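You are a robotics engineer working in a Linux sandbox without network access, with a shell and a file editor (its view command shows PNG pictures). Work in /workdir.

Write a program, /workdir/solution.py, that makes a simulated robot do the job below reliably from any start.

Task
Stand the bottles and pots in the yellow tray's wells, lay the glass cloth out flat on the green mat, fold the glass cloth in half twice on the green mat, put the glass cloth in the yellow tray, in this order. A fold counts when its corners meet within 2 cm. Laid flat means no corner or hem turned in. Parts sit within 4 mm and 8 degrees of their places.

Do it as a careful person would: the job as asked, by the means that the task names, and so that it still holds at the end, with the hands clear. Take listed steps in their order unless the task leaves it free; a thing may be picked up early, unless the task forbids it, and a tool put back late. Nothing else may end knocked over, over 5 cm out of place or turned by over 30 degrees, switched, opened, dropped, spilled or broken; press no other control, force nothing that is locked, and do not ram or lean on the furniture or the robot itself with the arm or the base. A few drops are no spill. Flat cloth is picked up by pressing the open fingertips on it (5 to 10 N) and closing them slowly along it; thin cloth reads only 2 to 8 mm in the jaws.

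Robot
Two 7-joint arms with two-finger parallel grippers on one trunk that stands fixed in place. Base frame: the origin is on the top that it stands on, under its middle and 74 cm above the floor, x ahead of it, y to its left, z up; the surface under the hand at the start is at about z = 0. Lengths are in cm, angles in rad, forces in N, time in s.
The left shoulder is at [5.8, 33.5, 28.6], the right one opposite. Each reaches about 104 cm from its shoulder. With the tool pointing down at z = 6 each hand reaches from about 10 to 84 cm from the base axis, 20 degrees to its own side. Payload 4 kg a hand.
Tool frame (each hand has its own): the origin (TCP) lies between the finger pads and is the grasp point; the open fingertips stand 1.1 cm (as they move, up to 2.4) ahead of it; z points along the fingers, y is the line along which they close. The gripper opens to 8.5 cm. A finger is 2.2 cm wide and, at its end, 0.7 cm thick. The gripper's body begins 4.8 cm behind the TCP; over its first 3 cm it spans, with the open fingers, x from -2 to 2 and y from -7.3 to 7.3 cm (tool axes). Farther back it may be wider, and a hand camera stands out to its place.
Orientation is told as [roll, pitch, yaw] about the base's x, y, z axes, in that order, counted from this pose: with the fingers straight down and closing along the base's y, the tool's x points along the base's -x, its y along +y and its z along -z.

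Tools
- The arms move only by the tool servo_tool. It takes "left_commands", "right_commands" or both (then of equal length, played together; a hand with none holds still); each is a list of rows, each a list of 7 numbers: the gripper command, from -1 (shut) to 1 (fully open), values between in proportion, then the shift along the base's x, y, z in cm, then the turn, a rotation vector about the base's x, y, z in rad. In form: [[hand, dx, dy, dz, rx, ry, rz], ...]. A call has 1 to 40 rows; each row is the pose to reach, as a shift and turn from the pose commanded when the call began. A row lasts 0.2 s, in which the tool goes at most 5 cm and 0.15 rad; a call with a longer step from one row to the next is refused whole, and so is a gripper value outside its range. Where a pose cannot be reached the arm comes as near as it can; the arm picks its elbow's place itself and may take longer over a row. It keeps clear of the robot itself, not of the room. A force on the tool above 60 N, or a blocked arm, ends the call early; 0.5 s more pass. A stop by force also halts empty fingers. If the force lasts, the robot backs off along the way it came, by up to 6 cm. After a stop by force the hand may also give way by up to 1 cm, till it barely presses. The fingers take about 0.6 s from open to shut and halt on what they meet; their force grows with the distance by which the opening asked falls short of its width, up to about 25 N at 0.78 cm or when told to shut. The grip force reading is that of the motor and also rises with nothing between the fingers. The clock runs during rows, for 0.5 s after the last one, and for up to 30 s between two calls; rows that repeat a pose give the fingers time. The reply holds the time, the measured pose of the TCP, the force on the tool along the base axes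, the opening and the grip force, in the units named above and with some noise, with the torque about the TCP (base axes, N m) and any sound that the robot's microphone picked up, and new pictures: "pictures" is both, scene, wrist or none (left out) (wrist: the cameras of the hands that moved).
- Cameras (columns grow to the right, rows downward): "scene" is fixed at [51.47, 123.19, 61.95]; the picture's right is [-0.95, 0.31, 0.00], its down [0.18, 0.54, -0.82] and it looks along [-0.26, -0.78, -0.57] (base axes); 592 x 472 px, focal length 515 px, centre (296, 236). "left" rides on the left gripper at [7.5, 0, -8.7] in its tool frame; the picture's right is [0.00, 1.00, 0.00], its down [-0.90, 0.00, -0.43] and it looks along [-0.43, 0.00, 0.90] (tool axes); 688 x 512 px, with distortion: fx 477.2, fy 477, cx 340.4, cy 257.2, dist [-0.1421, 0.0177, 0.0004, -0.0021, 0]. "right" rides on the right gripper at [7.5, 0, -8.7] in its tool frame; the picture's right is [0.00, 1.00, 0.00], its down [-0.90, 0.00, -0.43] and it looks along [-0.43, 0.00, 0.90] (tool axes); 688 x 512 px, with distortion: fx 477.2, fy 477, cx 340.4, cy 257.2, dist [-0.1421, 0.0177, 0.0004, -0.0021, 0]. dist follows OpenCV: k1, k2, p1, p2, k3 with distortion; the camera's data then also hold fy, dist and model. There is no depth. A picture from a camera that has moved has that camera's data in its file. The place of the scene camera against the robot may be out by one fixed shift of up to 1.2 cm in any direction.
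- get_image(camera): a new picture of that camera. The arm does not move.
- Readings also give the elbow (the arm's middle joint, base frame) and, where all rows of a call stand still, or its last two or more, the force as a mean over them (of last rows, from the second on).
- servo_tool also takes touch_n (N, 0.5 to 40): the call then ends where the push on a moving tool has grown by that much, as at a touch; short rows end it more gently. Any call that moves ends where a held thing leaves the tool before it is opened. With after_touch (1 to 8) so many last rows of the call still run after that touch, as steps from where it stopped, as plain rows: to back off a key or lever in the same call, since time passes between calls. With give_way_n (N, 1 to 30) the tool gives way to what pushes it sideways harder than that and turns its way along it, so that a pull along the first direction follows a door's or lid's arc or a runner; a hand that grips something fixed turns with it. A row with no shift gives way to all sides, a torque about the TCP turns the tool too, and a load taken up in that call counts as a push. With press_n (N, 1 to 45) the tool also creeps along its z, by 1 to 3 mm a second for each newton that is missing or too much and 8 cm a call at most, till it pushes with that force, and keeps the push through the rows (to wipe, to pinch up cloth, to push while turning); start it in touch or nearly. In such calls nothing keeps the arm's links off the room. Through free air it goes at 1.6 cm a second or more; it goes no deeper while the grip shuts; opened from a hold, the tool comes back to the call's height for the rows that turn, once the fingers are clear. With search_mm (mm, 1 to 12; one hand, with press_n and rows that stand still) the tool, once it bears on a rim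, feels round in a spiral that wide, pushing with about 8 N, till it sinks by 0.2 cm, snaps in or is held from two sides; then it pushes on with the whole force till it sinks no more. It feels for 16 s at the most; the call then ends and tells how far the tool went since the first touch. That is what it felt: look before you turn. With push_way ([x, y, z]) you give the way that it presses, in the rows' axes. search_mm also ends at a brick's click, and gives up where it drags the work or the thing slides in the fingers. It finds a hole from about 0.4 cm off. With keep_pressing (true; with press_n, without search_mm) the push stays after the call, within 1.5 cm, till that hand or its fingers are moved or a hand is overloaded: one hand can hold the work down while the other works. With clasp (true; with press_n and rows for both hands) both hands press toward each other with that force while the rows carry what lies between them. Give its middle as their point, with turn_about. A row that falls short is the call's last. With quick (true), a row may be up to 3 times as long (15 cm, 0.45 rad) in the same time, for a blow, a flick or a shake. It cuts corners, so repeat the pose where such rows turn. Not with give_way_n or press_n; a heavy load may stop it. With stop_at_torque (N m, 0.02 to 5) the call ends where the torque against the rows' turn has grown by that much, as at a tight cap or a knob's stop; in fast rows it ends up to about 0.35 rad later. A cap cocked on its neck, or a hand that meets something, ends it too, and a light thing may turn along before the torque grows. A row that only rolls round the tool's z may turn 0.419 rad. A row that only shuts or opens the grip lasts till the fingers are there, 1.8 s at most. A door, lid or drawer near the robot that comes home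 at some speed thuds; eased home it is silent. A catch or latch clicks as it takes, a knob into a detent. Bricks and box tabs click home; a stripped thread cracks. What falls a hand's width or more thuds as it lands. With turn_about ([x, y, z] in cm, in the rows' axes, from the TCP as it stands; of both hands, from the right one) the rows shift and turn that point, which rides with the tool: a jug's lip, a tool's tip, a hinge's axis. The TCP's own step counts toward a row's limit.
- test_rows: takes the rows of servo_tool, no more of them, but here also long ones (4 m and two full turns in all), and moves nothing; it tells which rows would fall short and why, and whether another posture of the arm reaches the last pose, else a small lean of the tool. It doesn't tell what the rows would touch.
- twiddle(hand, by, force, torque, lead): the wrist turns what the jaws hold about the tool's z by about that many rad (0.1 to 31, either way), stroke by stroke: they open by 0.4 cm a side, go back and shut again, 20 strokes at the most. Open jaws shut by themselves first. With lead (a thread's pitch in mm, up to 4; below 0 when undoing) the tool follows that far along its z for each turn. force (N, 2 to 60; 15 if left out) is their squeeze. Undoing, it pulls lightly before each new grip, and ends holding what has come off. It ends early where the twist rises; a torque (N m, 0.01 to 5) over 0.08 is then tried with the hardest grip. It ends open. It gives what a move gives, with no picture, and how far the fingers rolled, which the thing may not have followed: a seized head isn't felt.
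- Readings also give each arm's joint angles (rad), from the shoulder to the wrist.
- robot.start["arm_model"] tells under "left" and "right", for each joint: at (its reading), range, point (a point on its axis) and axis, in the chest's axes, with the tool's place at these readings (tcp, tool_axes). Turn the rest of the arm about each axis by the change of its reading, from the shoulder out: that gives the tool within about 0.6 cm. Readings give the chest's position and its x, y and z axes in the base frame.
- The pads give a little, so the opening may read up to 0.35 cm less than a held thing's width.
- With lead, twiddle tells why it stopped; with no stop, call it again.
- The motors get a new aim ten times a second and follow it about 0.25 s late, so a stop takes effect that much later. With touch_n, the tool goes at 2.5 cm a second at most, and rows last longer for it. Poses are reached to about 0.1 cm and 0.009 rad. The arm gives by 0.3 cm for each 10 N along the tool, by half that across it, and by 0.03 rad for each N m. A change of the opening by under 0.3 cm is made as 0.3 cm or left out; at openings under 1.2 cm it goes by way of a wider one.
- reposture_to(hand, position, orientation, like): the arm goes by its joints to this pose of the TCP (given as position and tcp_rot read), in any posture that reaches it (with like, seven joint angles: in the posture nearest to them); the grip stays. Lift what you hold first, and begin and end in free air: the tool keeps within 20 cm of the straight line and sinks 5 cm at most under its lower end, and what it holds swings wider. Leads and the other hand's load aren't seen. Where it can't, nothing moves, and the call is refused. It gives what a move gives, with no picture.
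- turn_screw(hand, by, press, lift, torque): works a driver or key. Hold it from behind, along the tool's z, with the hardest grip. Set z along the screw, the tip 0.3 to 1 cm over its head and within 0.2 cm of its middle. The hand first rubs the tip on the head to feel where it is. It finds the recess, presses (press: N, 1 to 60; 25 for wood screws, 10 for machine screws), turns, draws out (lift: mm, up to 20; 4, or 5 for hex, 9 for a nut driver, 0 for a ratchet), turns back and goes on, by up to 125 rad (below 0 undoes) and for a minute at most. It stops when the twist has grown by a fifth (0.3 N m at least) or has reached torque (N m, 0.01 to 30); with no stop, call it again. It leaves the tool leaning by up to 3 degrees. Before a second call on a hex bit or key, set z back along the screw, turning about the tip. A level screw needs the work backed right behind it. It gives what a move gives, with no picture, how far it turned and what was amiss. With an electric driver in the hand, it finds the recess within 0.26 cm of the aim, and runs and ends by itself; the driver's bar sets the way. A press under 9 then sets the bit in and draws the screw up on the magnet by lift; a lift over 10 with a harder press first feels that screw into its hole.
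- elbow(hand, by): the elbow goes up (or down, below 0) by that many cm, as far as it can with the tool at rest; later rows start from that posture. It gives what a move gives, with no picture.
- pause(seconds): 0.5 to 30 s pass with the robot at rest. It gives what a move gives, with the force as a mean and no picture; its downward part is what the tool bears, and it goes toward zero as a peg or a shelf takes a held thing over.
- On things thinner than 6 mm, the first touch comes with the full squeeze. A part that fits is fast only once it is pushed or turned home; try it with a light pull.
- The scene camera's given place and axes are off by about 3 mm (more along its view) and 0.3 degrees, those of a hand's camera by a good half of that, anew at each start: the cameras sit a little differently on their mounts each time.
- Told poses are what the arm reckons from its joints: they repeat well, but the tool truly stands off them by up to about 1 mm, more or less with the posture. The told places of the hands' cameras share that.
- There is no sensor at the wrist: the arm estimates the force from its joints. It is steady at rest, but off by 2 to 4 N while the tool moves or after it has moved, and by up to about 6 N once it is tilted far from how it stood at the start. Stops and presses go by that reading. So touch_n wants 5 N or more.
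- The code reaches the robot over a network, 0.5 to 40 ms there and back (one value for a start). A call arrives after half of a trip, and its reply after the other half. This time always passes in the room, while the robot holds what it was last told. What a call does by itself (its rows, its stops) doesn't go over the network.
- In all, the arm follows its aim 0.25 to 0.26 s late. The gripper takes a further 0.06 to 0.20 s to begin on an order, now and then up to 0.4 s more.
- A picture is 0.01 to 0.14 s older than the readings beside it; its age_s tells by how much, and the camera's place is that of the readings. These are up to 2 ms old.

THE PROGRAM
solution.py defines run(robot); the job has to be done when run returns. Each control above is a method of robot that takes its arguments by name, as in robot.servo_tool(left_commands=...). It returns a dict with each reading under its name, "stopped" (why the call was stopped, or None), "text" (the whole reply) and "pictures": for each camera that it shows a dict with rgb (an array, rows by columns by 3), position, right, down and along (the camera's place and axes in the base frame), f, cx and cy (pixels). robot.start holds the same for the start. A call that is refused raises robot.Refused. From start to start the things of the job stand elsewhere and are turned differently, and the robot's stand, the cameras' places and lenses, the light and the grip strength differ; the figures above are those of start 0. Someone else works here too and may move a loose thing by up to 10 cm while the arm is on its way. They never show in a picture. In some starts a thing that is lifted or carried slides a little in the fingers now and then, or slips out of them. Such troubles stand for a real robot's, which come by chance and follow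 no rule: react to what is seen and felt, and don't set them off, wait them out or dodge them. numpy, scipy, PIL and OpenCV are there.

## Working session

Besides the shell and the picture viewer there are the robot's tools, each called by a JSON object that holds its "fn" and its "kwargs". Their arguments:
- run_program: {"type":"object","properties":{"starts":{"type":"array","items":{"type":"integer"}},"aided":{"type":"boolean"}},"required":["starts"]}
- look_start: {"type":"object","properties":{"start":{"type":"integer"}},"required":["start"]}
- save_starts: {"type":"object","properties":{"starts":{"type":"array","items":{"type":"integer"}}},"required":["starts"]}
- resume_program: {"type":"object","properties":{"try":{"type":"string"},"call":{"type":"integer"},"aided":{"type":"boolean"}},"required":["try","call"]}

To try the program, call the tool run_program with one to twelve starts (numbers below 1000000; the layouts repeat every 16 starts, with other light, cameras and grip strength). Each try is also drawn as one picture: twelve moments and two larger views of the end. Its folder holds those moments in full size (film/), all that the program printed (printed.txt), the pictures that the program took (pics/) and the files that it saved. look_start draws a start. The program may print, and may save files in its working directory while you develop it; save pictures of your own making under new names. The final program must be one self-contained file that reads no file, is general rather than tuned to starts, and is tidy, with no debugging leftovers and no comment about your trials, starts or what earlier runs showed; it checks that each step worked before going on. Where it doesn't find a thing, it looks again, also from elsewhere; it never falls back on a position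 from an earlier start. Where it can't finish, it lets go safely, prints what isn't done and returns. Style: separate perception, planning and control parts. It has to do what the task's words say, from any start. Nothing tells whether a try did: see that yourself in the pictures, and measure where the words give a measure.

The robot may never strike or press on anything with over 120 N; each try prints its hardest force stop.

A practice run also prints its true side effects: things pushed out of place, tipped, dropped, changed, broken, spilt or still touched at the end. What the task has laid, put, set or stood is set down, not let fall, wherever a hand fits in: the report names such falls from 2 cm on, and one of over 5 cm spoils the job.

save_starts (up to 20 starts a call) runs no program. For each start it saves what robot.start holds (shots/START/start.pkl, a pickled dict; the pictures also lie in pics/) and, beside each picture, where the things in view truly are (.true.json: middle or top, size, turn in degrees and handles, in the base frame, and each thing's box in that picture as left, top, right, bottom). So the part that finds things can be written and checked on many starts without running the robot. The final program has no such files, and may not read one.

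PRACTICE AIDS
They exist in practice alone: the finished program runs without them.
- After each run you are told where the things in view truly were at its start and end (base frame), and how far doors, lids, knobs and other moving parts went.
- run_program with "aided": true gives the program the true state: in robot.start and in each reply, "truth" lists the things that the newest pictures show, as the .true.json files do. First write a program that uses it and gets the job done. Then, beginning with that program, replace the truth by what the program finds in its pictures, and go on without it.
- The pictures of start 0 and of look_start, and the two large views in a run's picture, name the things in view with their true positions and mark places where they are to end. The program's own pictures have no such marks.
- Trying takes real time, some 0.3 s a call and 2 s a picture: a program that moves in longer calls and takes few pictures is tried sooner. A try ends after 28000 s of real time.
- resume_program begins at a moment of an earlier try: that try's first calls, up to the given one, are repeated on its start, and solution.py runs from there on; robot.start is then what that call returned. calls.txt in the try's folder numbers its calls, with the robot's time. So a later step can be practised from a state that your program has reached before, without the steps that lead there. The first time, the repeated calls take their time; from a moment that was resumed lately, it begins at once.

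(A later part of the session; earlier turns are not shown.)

View /tmp/a.png

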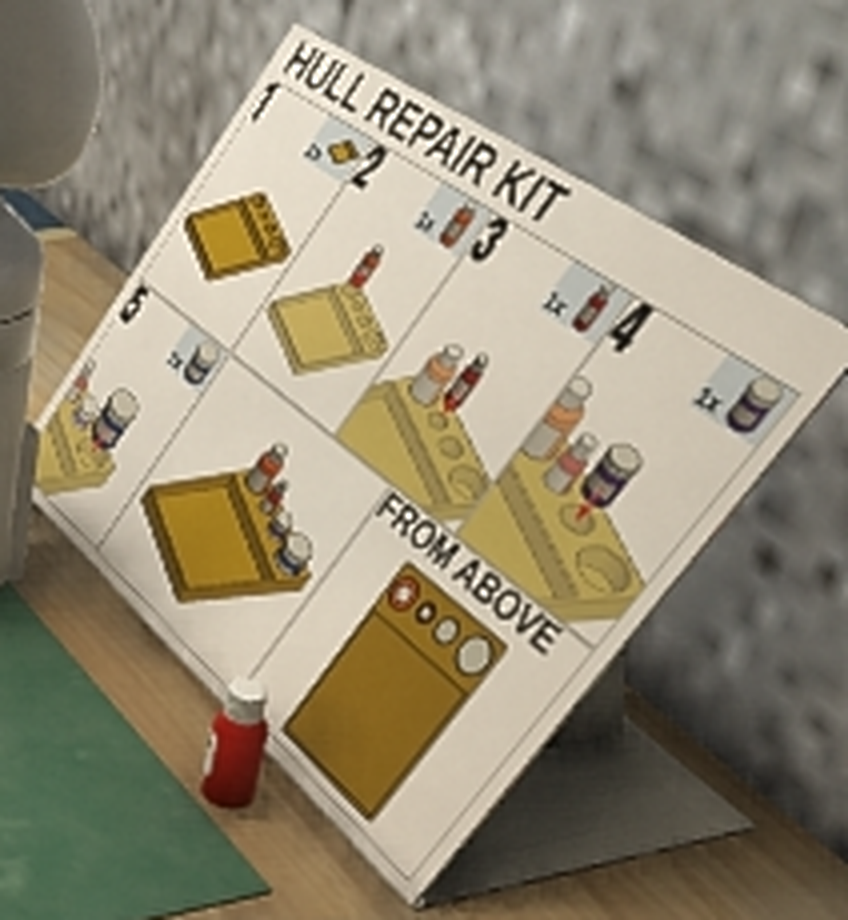

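```bash
mkdir -p /workdir/dev && cd /workdir/dev && cat > base0.py <<'EOF'
import time
import numpy as np
import cv2
from scipy.spatial.transform import Rotation as Rot

DOWN = np.diag([-1.0, 1.0, -1.0])
UP = np.array([0.0, 0.0, 1.0])

def unit(v):
    v = np.asarray(v, float)
    return v / (np.linalg.norm(v) + 1e-12)

def rpy(roll=0.0, pitch=0.0, yaw=0.0):
    return Rot.from_euler('xyz', [roll, pitch, yaw]).as_matrix() @ DOWN

def to_rpy(R):
    return Rot.from_matrix(R @ DOWN).as_euler('xyz')

def turn(axis, a):
    return Rot.from_rotvec(unit(axis) * a).as_matrix()

def tool_frame(z, x_hint):
    z = unit(z)
    x = unit(np.asarray(x_hint, float) - z * np.dot(x_hint, z))
    return np.column_stack([x, np.cross(z, x), z])

CAM_AT = np.array([7.5, 0.0, -8.7])
CAM_PITCH = np.arctan2(0.43, 0.903)

def camera_pose(eye, target, up_hint):
    """Tool pose whose camera sits at eye, looks at target, with the picture's top toward up_hint."""
    eye = np.asarray(eye, float)
    F = tool_frame(np.asarray(target, float) - eye, up_hint)
    R = F @ turn([0, 1, 0], CAM_PITCH)
    return eye - R @ CAM_AT, R

class Rig:
    def __init__(self, robot):
        self.robot = robot
        self.last = robot.start
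        self.grip = {h: min(1.0, robot.start[h + '_opening'] / 4.25 - 1) for h in ('left', 'right')}
        self.t0 = time.time()
    def pos(self, h):
        return np.array(self.last[h + '_position'], float)
    def rot(self, h):
        return rpy(*self.last[h + '_tcp_rot'])
    def opening(self, h):
        return self.last[h + '_opening']
    def force(self, h):
        return np.array(self.last[h + '_force'], float)
    def rows(self, legs, speed=20.0, spin=0.7):
        """legs: {hand: [(pos, R, opening or None), ...]} -> absolute rows per hand"""
        hands = list(legs)
        cur = {h: (self.pos(h), self.rot(h), self.grip[h]) for h in hands}
        out = {h: [] for h in hands}
        for i in range(max(len(v) for v in legs.values())):
            nxt = {}
            n = 1
            for h in hands:
                p0, R0, g0 = cur[h]
                leg = legs[h][i] if i < len(legs[h]) else (None, None, None)
                leg = tuple(leg) + (None,) * (3 - len(leg))
                p1 = p0 if leg[0] is None else np.asarray(leg[0], float)
                R1 = R0 if leg[1] is None else leg[1]
                g1 = g0 if leg[2] is None else float(np.clip(leg[2] / 4.25 - 1, -1, 1))
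                rv = Rot.from_matrix(R1 @ R0.T).as_rotvec()
                n = max(n, int(np.ceil(np.linalg.norm(p1 - p0) / (speed * 0.2))), int(np.ceil(np.linalg.norm(rv) / (spin * 0.2))))
                nxt[h] = (p1, R1, g1, rv)
            for h in hands:
                p0, R0, g0 = cur[h]
                p1, R1, g1, rv = nxt[h]
                for k in range(1, n + 1):
                    s = k / n
                    out[h].append((p0 + s * (p1 - p0), Rot.from_rotvec(s * rv).as_matrix() @ R0, g0 + s * (g1 - g0)))
                cur[h] = (p1, R1, g1)
        return out
    def commands(self, h, rows):
        p0, R0 = self.pos(h), self.rot(h)
        return [[float(g)] + [float(v) for v in p - p0] + [float(v) for v in Rot.from_matrix(R @ R0.T).as_rotvec()] for p, R, g in rows]
    def play(self, rows, chunk=20, **kw):
        n = len(next(iter(rows.values())))
        i = 0
        while i < n:
            j = min(n, i + 40)
            for h in rows:
                R0 = self.rot(h)
                for k in range(i, j):
                    if Rot.from_matrix(rows[h][k][1] @ R0.T).magnitude() > 2.4:
                        j = max(k, i + 1)
                        break
            args = {h + '_commands': self.commands(h, r[i:j]) for h, r in rows.items()}
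            self.last = self.robot.servo_tool(**args, **kw)
            for h in rows:
                self.grip[h] = rows[h][j - 1][2]
            if self.last['stopped']:
                print('stopped:', self.last['stopped'])
                return False
            i = j
        ok = True
        if 'press_n' not in kw:
            for h in rows:
                e = np.linalg.norm(self.pos(h) - rows[h][-1][0])
                if e > 0.5:
                    print('short', h, round(e, 2), self.pos(h), rows[h][-1][0], self.last['text'][:200].replace('\n', ' | '))
                    ok = False
        return ok
    def move(self, h, *legs, speed=20.0, spin=0.7, **kw):
        return self.play(self.rows({h: list(legs)}, speed, spin), **kw)
    def both(self, left, right, speed=20.0, spin=0.7, **kw):
        return self.play(self.rows({'left': left, 'right': right}, speed, spin), **kw)
    def fingers(self, h, opening, n=4, **kw):
        g0 = self.grip[h]
        g1 = float(np.clip(opening / 4.25 - 1, -1, 1))
        rows = [[g0 + (g1 - g0) * min(1, (k + 1) / max(1, n - 2)), 0, 0, 0, 0, 0, 0] for k in range(n)]
        self.last = self.robot.servo_tool(**{h + '_commands': rows}, **kw)
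        self.grip[h] = g1
    def look(self, cam):
        r = self.robot.get_image(camera=cam)
        self.truth = {t['name']: t for t in r.get('truth', [])} if isinstance(r.get('truth'), list) else r.get('truth')
        return r['pictures'][cam]
    def say(self, *a):
        print('[%.1f s sim, %.0f real]' % (self.last['time'], time.time() - self.t0), *a)
EOF
cat > e1.py <<'EOF'

def run(robot):
    import os
    print(os.getcwd(), os.path.exists('/workdir/dev/base0.py'))
    g = Rig(robot)
    print(type(robot.start.get('truth')), str(robot.start.get('truth'))[:300])
    g.both([camera_pose([24, 62, 48], [18, 72, 0], [-1, 0, 0])], [camera_pose([30, 2, 48], [22, 5, 0], [-1, 0, 0])])
    g.say(g.last['text'])
    g.look('left'); g.look('right')
    print(g.truth)
    c = np.array(g.truth['glass cloth']['centre'])
    g.say('looked')
    g.move('right', ([c[0], c[1], 12], rpy(0, 0, 0), 5.0))
    g.say('above')
    g.move('right', ([c[0], c[1], 1.5],), speed=8, touch_n=6)
    g.say('down', g.pos('right'), g.force('right'))
    g.fingers('right', 0, 8)
    g.say('shut', g.pos('right'), g.opening('right'))
    g.move('right', ([c[0], c[1], 45],), speed=15)
    g.say('up', g.pos('right'), g.opening('right'), g.force('right'))
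    g.move('left', camera_pose([30, 50, 35], [c[0], c[1], 28], [0, 0, 1]))
    g.say(g.last['text'])
    g.look('left'); print(g.truth.get('glass cloth')); g.look('scene'); g.look('right')
    g.say('end')
EOF
cat base0.py e1.py > ../solution.py
```

```text
(no output)
```

{"fn": "run_program", "kwargs": {"starts": [0], "aided": true}}

```text
start 0: the program ran to its end; ended at 18 s after 11 calls; force stops 0; side effects: glass cloth is still touched; picture: runs/002_start0/film.png
truly, at the start (base frame, cm): resin bottle middle [4.3, 13.6, 4.1], turned 131.0 degrees; hardener bottle middle [0.7, 56.9, 3.3], turned 13.0 degrees; pigment pot middle [11.6, 15.8, 2.1], turned -127.0 degrees; gel coat pot middle [5.5, 73.2, 2.4], turned -13.0 degrees; glass cloth middle [31.0, 5.8, 2.0], its own corners [[25.6, 0.7, 0.9], [28.2, 13.8, 0.1], [24.0, 10.5, 3.4], [41.3, -0.9, 0.1]], 27% lying open; green mat top [23.5, 43.0, 0.3], turned -90.0 degrees; yellow tray top [32.1, 77.5, 0.4], turned -90.0 degrees; yellow tray middle [28.5, 77.5, 1.2], turned 90.0 degrees; shackle pack middle [28.5, -15.0, 0.8], turned 5.0 degrees
truly, at the end (base frame, cm): resin bottle middle [4.3, 13.6, 4.1], turned 131.0 degrees; hardener bottle middle [0.7, 56.9, 3.3], turned 13.0 degrees; pigment pot middle [11.6, 15.8, 2.1], turned -127.0 degrees; gel coat pot middle [5.5, 73.2, 2.4], turned -13.0 degrees; glass cloth middle [31.6, 5.5, 33.9], its own corners [[36.6, -1.4, 19.4], [28.4, 7.9, 22.3], [23.7, 11.5, 42.5], [35.9, 8.3, 30.3]], 17% lying open; green mat top [23.5, 43.0, 0.3], turned -90.0 degrees; yellow tray top [32.1, 77.5, 0.4], turned -90.0 degrees; yellow tray middle [28.5, 77.5, 1.2], turned 90.0 degrees
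truly, parts that move: brown mailer right inner wall turns from 90 (shut) to 0 (open) degrees: 0 at the start, 0 to 0 on the way, 0 at the end; brown mailer right wall top turns from 90 (shut) to 0 (open) degrees: 0 at the start, 0 to 0 on the way, 0 at the end; brown mailer right outer wall turns from 90 (shut) to 0 (open) degrees: -0 at the start, -0 to -0 on the way, -0 at the end; brown mailer right back ear turns from 90 (shut) to 0 (open) degrees: 0 at the start, 0 to 0 on the way, 0 at the end; brown mailer right front ear turns from 90 (shut) to 0 (open) degrees: -0 at the start, -0 to -0 on the way, -0 at the end; brown mailer right lid wing turns from 90 (shut) to 0 (open) degrees: 0 at the start, 0 to 0 on the way, 0 at the end
9, 9.7, 0.8], [28.1, 14.0, 2.9], [23.4, 5.2, 1.5], [40.3, -3.0, 0.7]], 'top_z': 6.1, 'own_corners': [[25.6, 0.7, 0.9], [28.2, 13.8, 0.1], [24.0, 10.5, 3.4], [41.3, -0.9, 0.1]], 'lies_open': 0.27}, 'green mat': {'name': 'green mat', 'top': [23.5, 43.0, 0.3], 'size': [41.6, 41.6], 'yaw': -90.0}, 'yellow tray': {'name': 'yellow tray', 'centre': [28.5, 77.5, 1.2], 'size': [21.6, 28.8, 2.4], 'yaw': 90.0, 'tilt': 0, 'foot_top_z': [0.0, 2.4]}, 'shackle pack': {'name': 'shackle pack', 'centre': [28.5, -15.0, 0.8], 'size': [7.5, 4.0, 1.6], 'yaw': 5.0, 'tilt': 0, 'foot_top_z': [0.0, 1.6]}}
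[1.9 s sim, 3 real] looked
[4.1 s sim, 5 real] above
stopped: stopped in row 7 (right hand): the force on the tool changed by as much as was asked; the commanded pose now lies on the row's line, as far along as the tool got
[8.8 s sim, 14 real] down [31.06  5.8   2.75] [-1.1 -0.3  2.6]
[12.7 s sim, 29 real] shut [31.14  5.86  3.01] 0.24
[16.0 s sim, 42 real] up [30.86  5.65 44.64] 0.24 [ 2.   1.2 -0.2]
short left 19.85 [26.73 58.39 35.38] [30.23679627 39.53360486 30.27363774] time: 17.6 | left_position: [26.73, 58.39, 35.38] | left_tcp_rot: [-0.052, 0.81, 0.288] | left_force: [0.5, 0.8, -1.3] | left_wrist_torque: [-0.18, 0.06, -0.11] | left_opening: 8.5 | left_finger_force: 0.0 | left_j
[17.6 s sim, 46 real] time: 17.6
left_position: [26.73, 58.39, 35.38]
left_tcp_rot: [-0.052, 0.81, 0.288]
left_force: [0.5, 0.8, -1.3]
left_wrist_torque: [-0.18, 0.06, -0.11]
left_opening: 8.5
left_finger_force: 0.0
left_joint angles: [-0.171, 0.709, 1.002, 1.257, 0.005, 2.049, -2.225]
left_elbow: [33.32, 38.59, 60.2]
left hand out of reach, approached as far as the arm can: row 4 (row 4: joint 6 at its end (1 is at the shoulder); short by 0.7 cm and 0.07 rad)
right_position: [30.85, 5.66, 44.64]
right_tcp_rot: [0.0, 0.001, 0.0]
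right_force: [1.1, 0.2, -0.1]
right_wrist_torque: [-0.19, 0.24, 0.41]
right_opening: 0.24
right_finger_force: 24.6
right_joint angles: [1.04, 0.377, 0.079, 0.939, -0.03, 1.827, 2.168]
right_elbow: [14.31, -19.82, 67.71]
left joints allow a turn about the tool's z of: [5.411, -0.873]
chest position: [0.01, 0.0, 28.57]
chest axes: [[1.0, 0.0, 0.0], [0.0, 1.0, 0.0], [0.0, 0.0, 1.0]]
{'name': 'glass cloth', 'centre': [31.6, 5.5, 33.9], 'corners': [[41.1, 3.1, 33.9], [35.8, 13.1, 38.9], [23.6, 11.5, 42.5], [24.0, 0.9, 25.2]], 'top_z': 43.6, 'own_corners': [[36.6, -1.5, 19.4], [28.4, 7.9, 22.3], [23.6, 11.5, 42.5], [35.9, 8.3, 30.3]], 'lies_open': 0.17}
[17.6 s sim, 49 real] end
```

```bash
cd /workdir; ls runs/002_start0 runs/002_start0/pics runs/002_start0/film; head -c 300 runs/002_start0/printed.txt; echo; cat runs/002_start0/calls.txt | cut -c1-150
cat > /workdir/dev/mont.py <<'EOF'
import sys
from PIL import Image, ImageDraw
def mont(files, out='/tmp/m.png', cols=2, w=560):
    ims=[Image.open(f).convert('RGB') for f in files]
    ims=[im.resize((w,int(im.height*w/im.width)),Image.LANCZOS) for im in ims]
    h=max(im.height for im in ims)
    rows=(len(ims)+cols-1)//cols
    M=Image.new('RGB',(w*cols,h*rows))
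    for i,im in enumerate(ims):
        ImageDraw.Draw(im).text((3,3),files[i].split('/')[-1][:-4],fill=(255,0,0))
        M.paste(im,((i%cols)*w,(i//cols)*h))
    M.save(out)
if __name__=='__main__':
    mont(sys.argv[3:],cols=int(sys.argv[1]),w=int(sys.argv[2]))
EOF
python3 dev/mont.py 2 600 runs/002_start0/pics/*.png
```

```text
runs/002_start0:
calls.txt
film
film.png
pics
printed.txt
solution.py

runs/002_start0/film:
00_0s.png
01_0s.png
02_9s.png
03_9s.png
04_9s.png
05_16s.png
06_16s.png
07_18s.png
08_18s.png
09_18s.png
10_18s.png
11_18s.png

runs/002_start0/pics:
000_left.json
000_left.png
000_right.json
000_right.png
000_scene.json
000_scene.png
002_left.json
002_left.png
003_right.json
003_right.png
011_left.json
011_left.png
012_scene.json
012_scene.png
013_right.json
013_right.png
/workdir/runs/002_start0 True
<class 'list'> [{'name': 'resin bottle', 'centre': [4.3, 13.6, 4.1], 'size': [4.2, 4.2, 8.2], 'yaw': 131.0, 'tilt': 0, 'foot_top_z': [0.0, 8.2]}, {'name': 'hardener bottle', 'centre': [0.7, 56.9, 3.3], 'size': [2.6, 2.6, 6.5], 'yaw': 13.0, 'tilt': 0, 'foot_top_z': [0.0,
1 1.9 s servo_tool
2 1.9 s get_image
3 1.9 s get_image
4 4.1 s servo_tool
5 8.8 s servo_tool
6 12.7 s servo_tool
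7 16.0 s servo_tool
8 17.6 s servo_tool
9 17.6 s get_image
10 17.6 s get_image
11 17.6 s get_image
```

View /tmp/m.png

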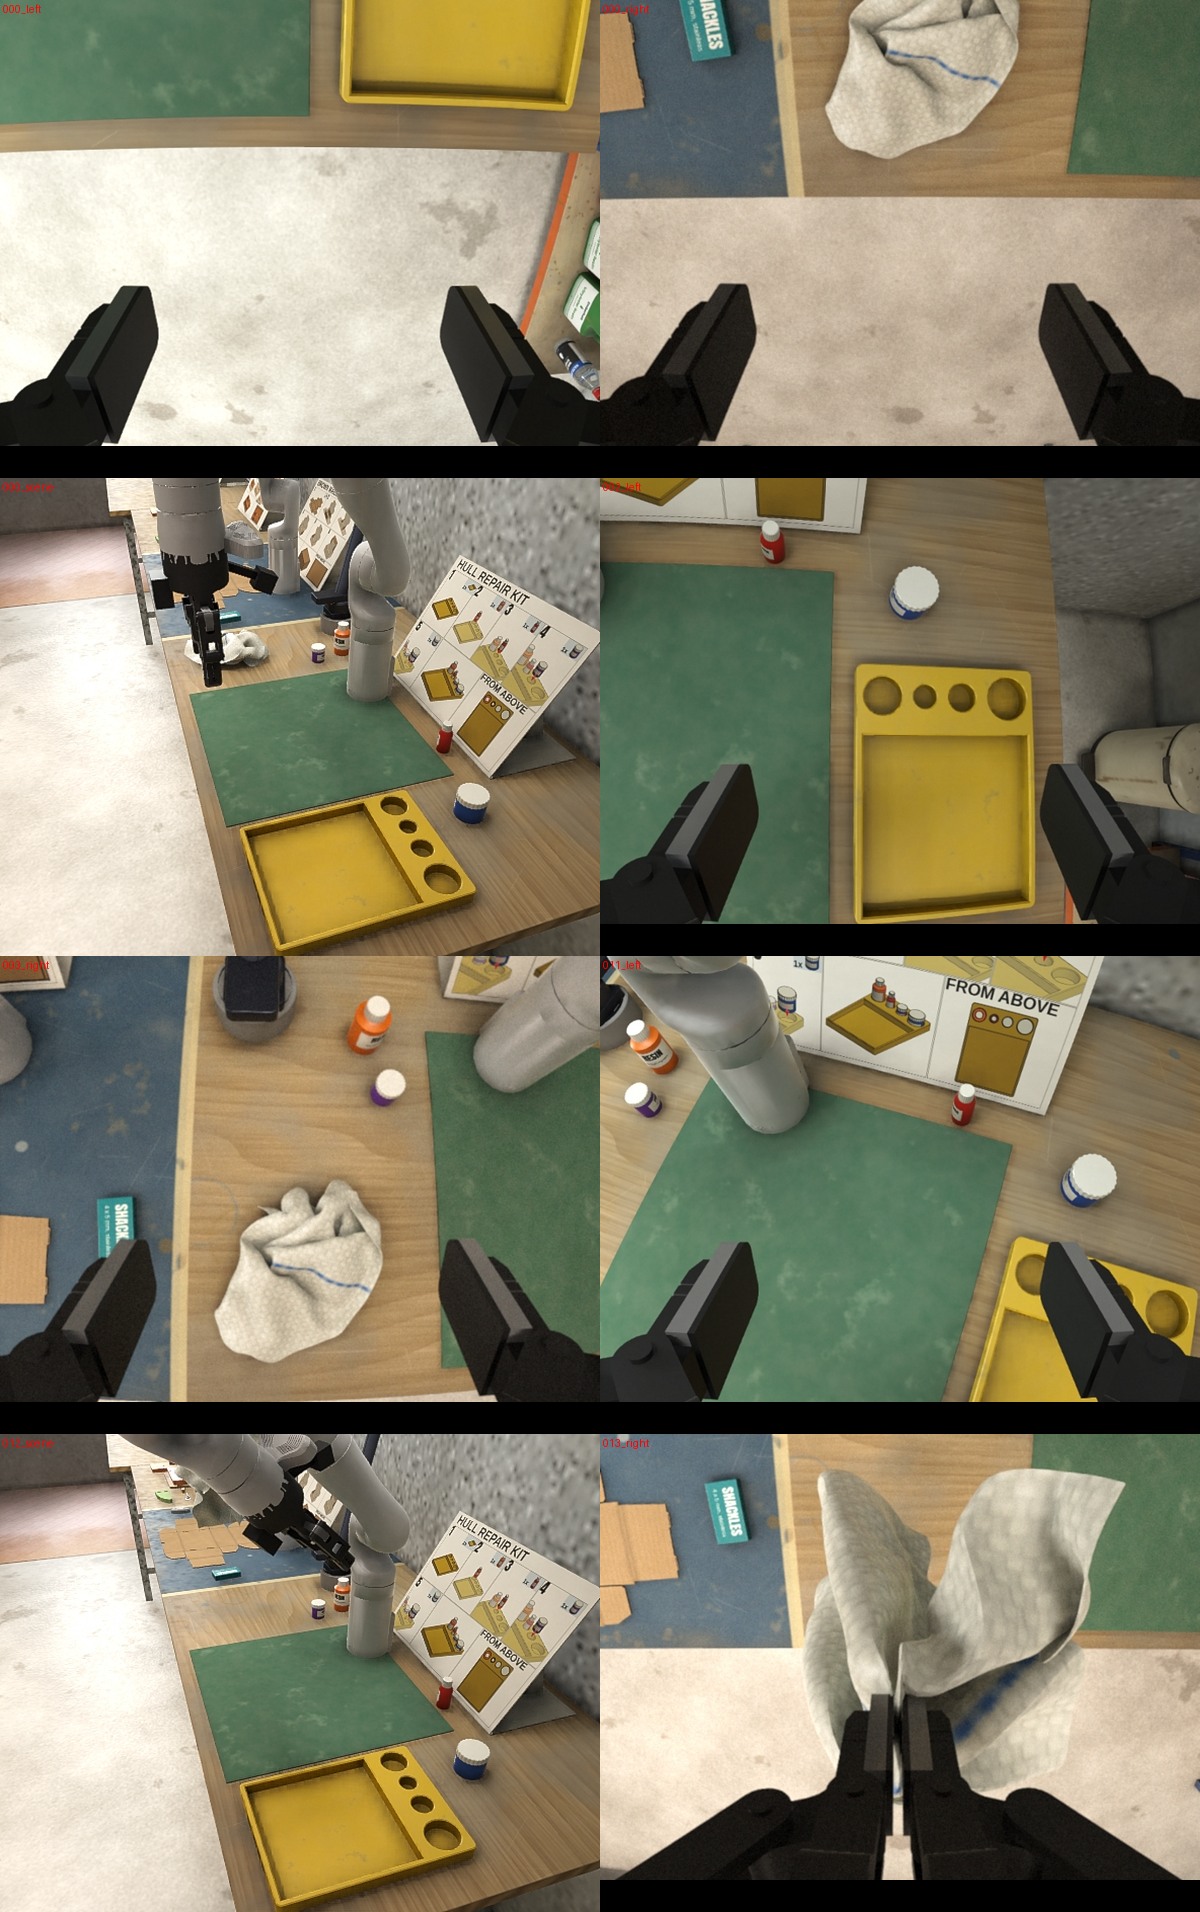

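```bash
cd /workdir/dev && which gcc g++ cc clang tcc; python3 -c "import numba" ; python3 -c "import matplotlib"; cat > kin0.py <<'EOF'

class Chain:
    def __init__(self, start, hand):
        m = start['arm_model'][hand]
        A = np.array(start['chest axes'], float).T
        o = np.array(start['chest position'], float)
        self.at = np.array(m['at'])
        self.lo, self.hi = np.array(m['range']).T
        self.point = np.array(m['point']) @ A.T + o
        self.axis = np.array([unit(a) for a in m['axis']]) @ A.T
        self.tcp = A @ np.array(m['tcp']) + o
        u, _, vt = np.linalg.svd(A @ np.array(m['tool_axes']).T)
        self.axes = u @ vt
        self.K = [np.array([[0, -a[2], a[1]], [a[2], 0, -a[0]], [-a[1], a[0], 0]]) for a in self.axis]
        self.K2 = [k @ k for k in self.K]
    def fk(self, q):
        R, t = np.eye(3), np.zeros(3)
        P, A = np.zeros((7, 3)), np.zeros((7, 3))
        for i in range(7):
            P[i], A[i] = R @ self.point[i] + t, R @ self.axis[i]
            d = q[i] - self.at[i]
            R = R @ (np.eye(3) + np.sin(d) * self.K[i] + (1 - np.cos(d)) * self.K2[i])
            t = P[i] - R @ self.point[i]
        return R @ self.tcp + t, R @ self.axes, P, A
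    def ik(self, p, R, q, steps=40, margin=0.03):
        q = np.array(q, float)
        for _ in range(steps):
            p1, R1, P, A = self.fk(q)
            e = np.r_[(p - p1) / 30, Rot.from_matrix(R @ R1.T).as_rotvec()]
            if np.linalg.norm(e) < 1e-3:
                break
            J = np.vstack([np.cross(A, p1 - P).T / 30, A.T])
            free = np.ones(7)
            for _ in range(3):
                Jf = J * free
                dq = Jf.T @ np.linalg.solve(Jf @ Jf.T + 1e-3 * np.eye(6), e)
                hit = ((q >= self.hi - margin - 1e-9) & (dq > 0)) | ((q <= self.lo + margin + 1e-9) & (dq < 0))
                if not hit.any():
                    break
                free[hit] = 0
            q = np.clip(q + dq * min(1, 0.4 / (np.abs(dq).max() + 1e-9)), self.lo + margin, self.hi - margin)
        return q, np.linalg.norm(e)
EOF
cat > /tmp/t.py <<'EOF'
exec(open('/workdir/dev/base0.py').read()); exec(open('/workdir/dev/kin0.py').read())
import pickle
st=pickle.load(open('/workdir/shots/0/start.pkl','rb'))
for h in ('left','right'):
    c=Chain(st,h)
    P=c.point; print(h,[round(float(np.linalg.norm(P[i]-P[j])),1) for i,j in ((1,3),(3,5))],np.linalg.norm(P[5]-c.tcp))
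c=Chain(st,'left'); print(c.fk([-0.171, 0.709, 1.002, 1.257, 0.005, 2.049, -2.225])[0])
c=Chain(st,'right'); print(c.fk([1.04, 0.377, 0.079, 0.939, -0.03, 1.827, 2.168])[0])
for h,b in (('left',np.array([6,33.])),('right',np.array([6,-33.]))):
  if h=='right': break
  c=Chain(st,h)
  print('radial reach for z, tilt(outward+)')
  for z in (1,15,30,45,55):
    s=''
    for tilt in (-45,-25,0,25,45,70,90):
        ok=[]
        for r in range(8,105,3):
            t=np.radians(tilt)
            R=tool_frame([np.sin(t),0,-np.cos(t)],[-np.cos(t),0,-np.sin(t)])
            q,e=c.ik(np.array([6+r,33,z]),R,[0,0.4,0,1.3,0,1.4,-1.57],60)
            if e<0.01 and abs(q[2])<0.5: ok.append(r)
        s+=' %d:%s'%(tilt,(min(ok),max(ok)) if ok else None)
    print(z,s)
  print(c.ik(np.array([46,33,10]),rpy(),[0,0.4,0,1.3,0,1.4,-1.57]))
c=Chain(st,'right');print(c.ik(np.array([46,-33,10]),rpy(),[0,0.4,0,1.3,0,1.4,1.57]))
EOF
python3 /tmp/t.py
```

```text
left [42.1, 31.4] 30.950001615508906
right [42.1, 31.4] 30.950040387697392
[26.74806898 58.35805874 35.35392971]
[30.87696029  5.65050746 44.65475286]
radial reach for z, tilt(outward+)
1  -45:(8, 47) -25:(14, 56) 0:(26, 71) 25:(41, 83) 45:(74, 92) 70:(8, 8) 90:(8, 41)
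15  -45:(8, 44) -25:(11, 56) 0:(26, 68) 25:(35, 83) 45:(62, 92) 70:(101, 101) 90:(8, 68)
30  -45:(14, 32) -25:(8, 47) 0:(8, 62) 25:(8, 77) 45:(8, 89) 70:(53, 98) 90:None
45  -45:(8, 8) -25:None 0:(8, 53) 25:(8, 68) 45:(8, 80) 70:(11, 95) 90:(68, 80)
55  -45:None -25:None 0:None 25:(8, 56) 45:(8, 74) 70:(8, 89) 90:(17, 95)
(array([ 0.19971579,  0.50838099,  0.28050338,  1.96926155, -0.21283594,
        0.69188017, -2.93028912]), np.float64(0.0001123443141230491))
(array([-0.21486386,  0.52736282, -0.29424965,  1.95238328,  0.23019384,
        0.69378814,  2.92247758]), np.float64(0.00011211636481818366))which: no gcc in (/usr/local/sbin:/usr/local/bin:/usr/sbin:/usr/bin:/sbin:/bin)
which: no g++ in (/usr/local/sbin:/usr/local/bin:/usr/sbin:/usr/bin:/sbin:/bin)
which: no cc in (/usr/local/sbin:/usr/local/bin:/usr/sbin:/usr/bin:/sbin:/bin)
which: no clang in (/usr/local/sbin:/usr/local/bin:/usr/sbin:/usr/bin:/sbin:/bin)
which: no tcc in (/usr/local/sbin:/usr/local/bin:/usr/sbin:/usr/bin:/sbin:/bin)
Traceback (most recent call last):
  File "<string>", line 1, in <module>
    import numba
ModuleNotFoundError: No module named 'numba'
Traceback (most recent call last):
  File "<string>", line 1, in <module>
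    import matplotlib
ModuleNotFoundError: No module named 'matplotlib'
```

```bash
cd /workdir/dev && cat > x0.py <<'EOF'

def tip(w):
    return 2.4 - 1.3 * (max(w - 0.9, 0) / 7.6) ** 2

def pinch(g, h, xy, R, w=4.0, z0=0.3, press=7, n=6, above=4.0):
    z = R[:, 2]
    spot = np.array([xy[0], xy[1], z0])
    g.move(h, (spot - z * (tip(w) + above), R, w), (spot - z * (tip(w) + 0.4),), speed=15)
    g0 = g.grip[h]
    rows = [[g0, 0, 0, 0, 0, 0, 0]] * 3 + [[g0 + (-1 - g0) * (k + 1) / n, 0, 0, 0, 0, 0, 0] for k in range(n)] + [[-1, 0, 0, 0, 0, 0, 0]]
    g.last = g.robot.servo_tool(**{h + '_commands': rows}, press_n=press)
    g.grip[h] = -1
    g.say('pinched', g.pos(h), g.opening(h), g.force(h), g.last['stopped'])

def own(g):
    t = g.truth.get('glass cloth')
    if t is None:
        print('   cloth not seen'); return None
    print('   cloth', t['centre'], t['own_corners'], t['top_z'], t['lies_open'])
    return np.array(t['own_corners'])
EOF
cat > e2.py <<'EOF'

def run(robot):
    g = Rig(robot)
    g.truth = {t['name']: t for t in robot.start['truth']}
    c = np.array(g.truth['glass cloth']['centre'])
    Y = -1.57
    R = rpy(0, 0, Y)
    g.both([([34, 35, 32], rpy(0, 0, Y))], [([38, -30, 32], rpy(0, 0, 1.0))])
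    g.move('right', camera_pose([34, -38, 42], [34, 15, 15], [0, 0, 1]))
    g.say(g.last['right_joint angles'])
    g.move('left', ([c[0], c[1], 14], rpy(0, 0, -2.2), 6.0))
    g.move('left', ([c[0], c[1], 2.0],), speed=8, touch_n=6)
    g.fingers('left', 0, 3)
    g.say('shut', g.pos('left'), g.opening('left'))
    g.move('left', ([c[0], c[1], 25],), ([33, 15, 38],), speed=20)
    g.look('right'); own(g)
    g.move('left', ([33, 22, 24],), ([33, 55, 4], rpy(0, 0, -1.0)), speed=20)
    g.fingers('left', 6, 3)
    g.move('left', ([33, 55, 15],), camera_pose([36, 42, 50], [32, 42, 0], [0, -1, 0]))
    g.look('left'); C = own(g)
    k = C[np.argmin(C[:, 1])]
    c = np.array(g.truth['glass cloth']['centre'])
    d = unit((c - k)[:2])
    a = np.arctan2(d[1], d[0])
    yaw = (a + np.pi / 2) % np.pi - np.pi      # closing across the diagonal? y along d
    if yaw > -0.8: yaw -= np.pi
    g.move('left', ([k[0], k[1], 15], rpy(0, 0, yaw), 4.0))
    pinch(g, 'left', k[:2] + 1.5 * d, rpy(0, 0, yaw))
    g.move('left', ([k[0], k[1] + 3, 10],), speed=12)
    g.look('left'); own(g)
    g.move('left', ([34, 35, 30],), ([34, 28, 48],), speed=20)
    g.look('right'); own(g); g.look('left')
    g.move('left', ([33, 28, 36],), ([33, -3, 4], rpy(0, 0, yaw - 0.5)), speed=20)
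    g.fingers('left', 6, 3)
    g.move('left', ([33, -3, 15],), camera_pose([36, 15, 50], [32, 15, 0], [0, -1, 0]))
    g.look('left'); own(g)
    g.say('end')
EOF
cat base0.py kin0.py x0.py e2.py > ../solution.py
```

```text
(no output)
```

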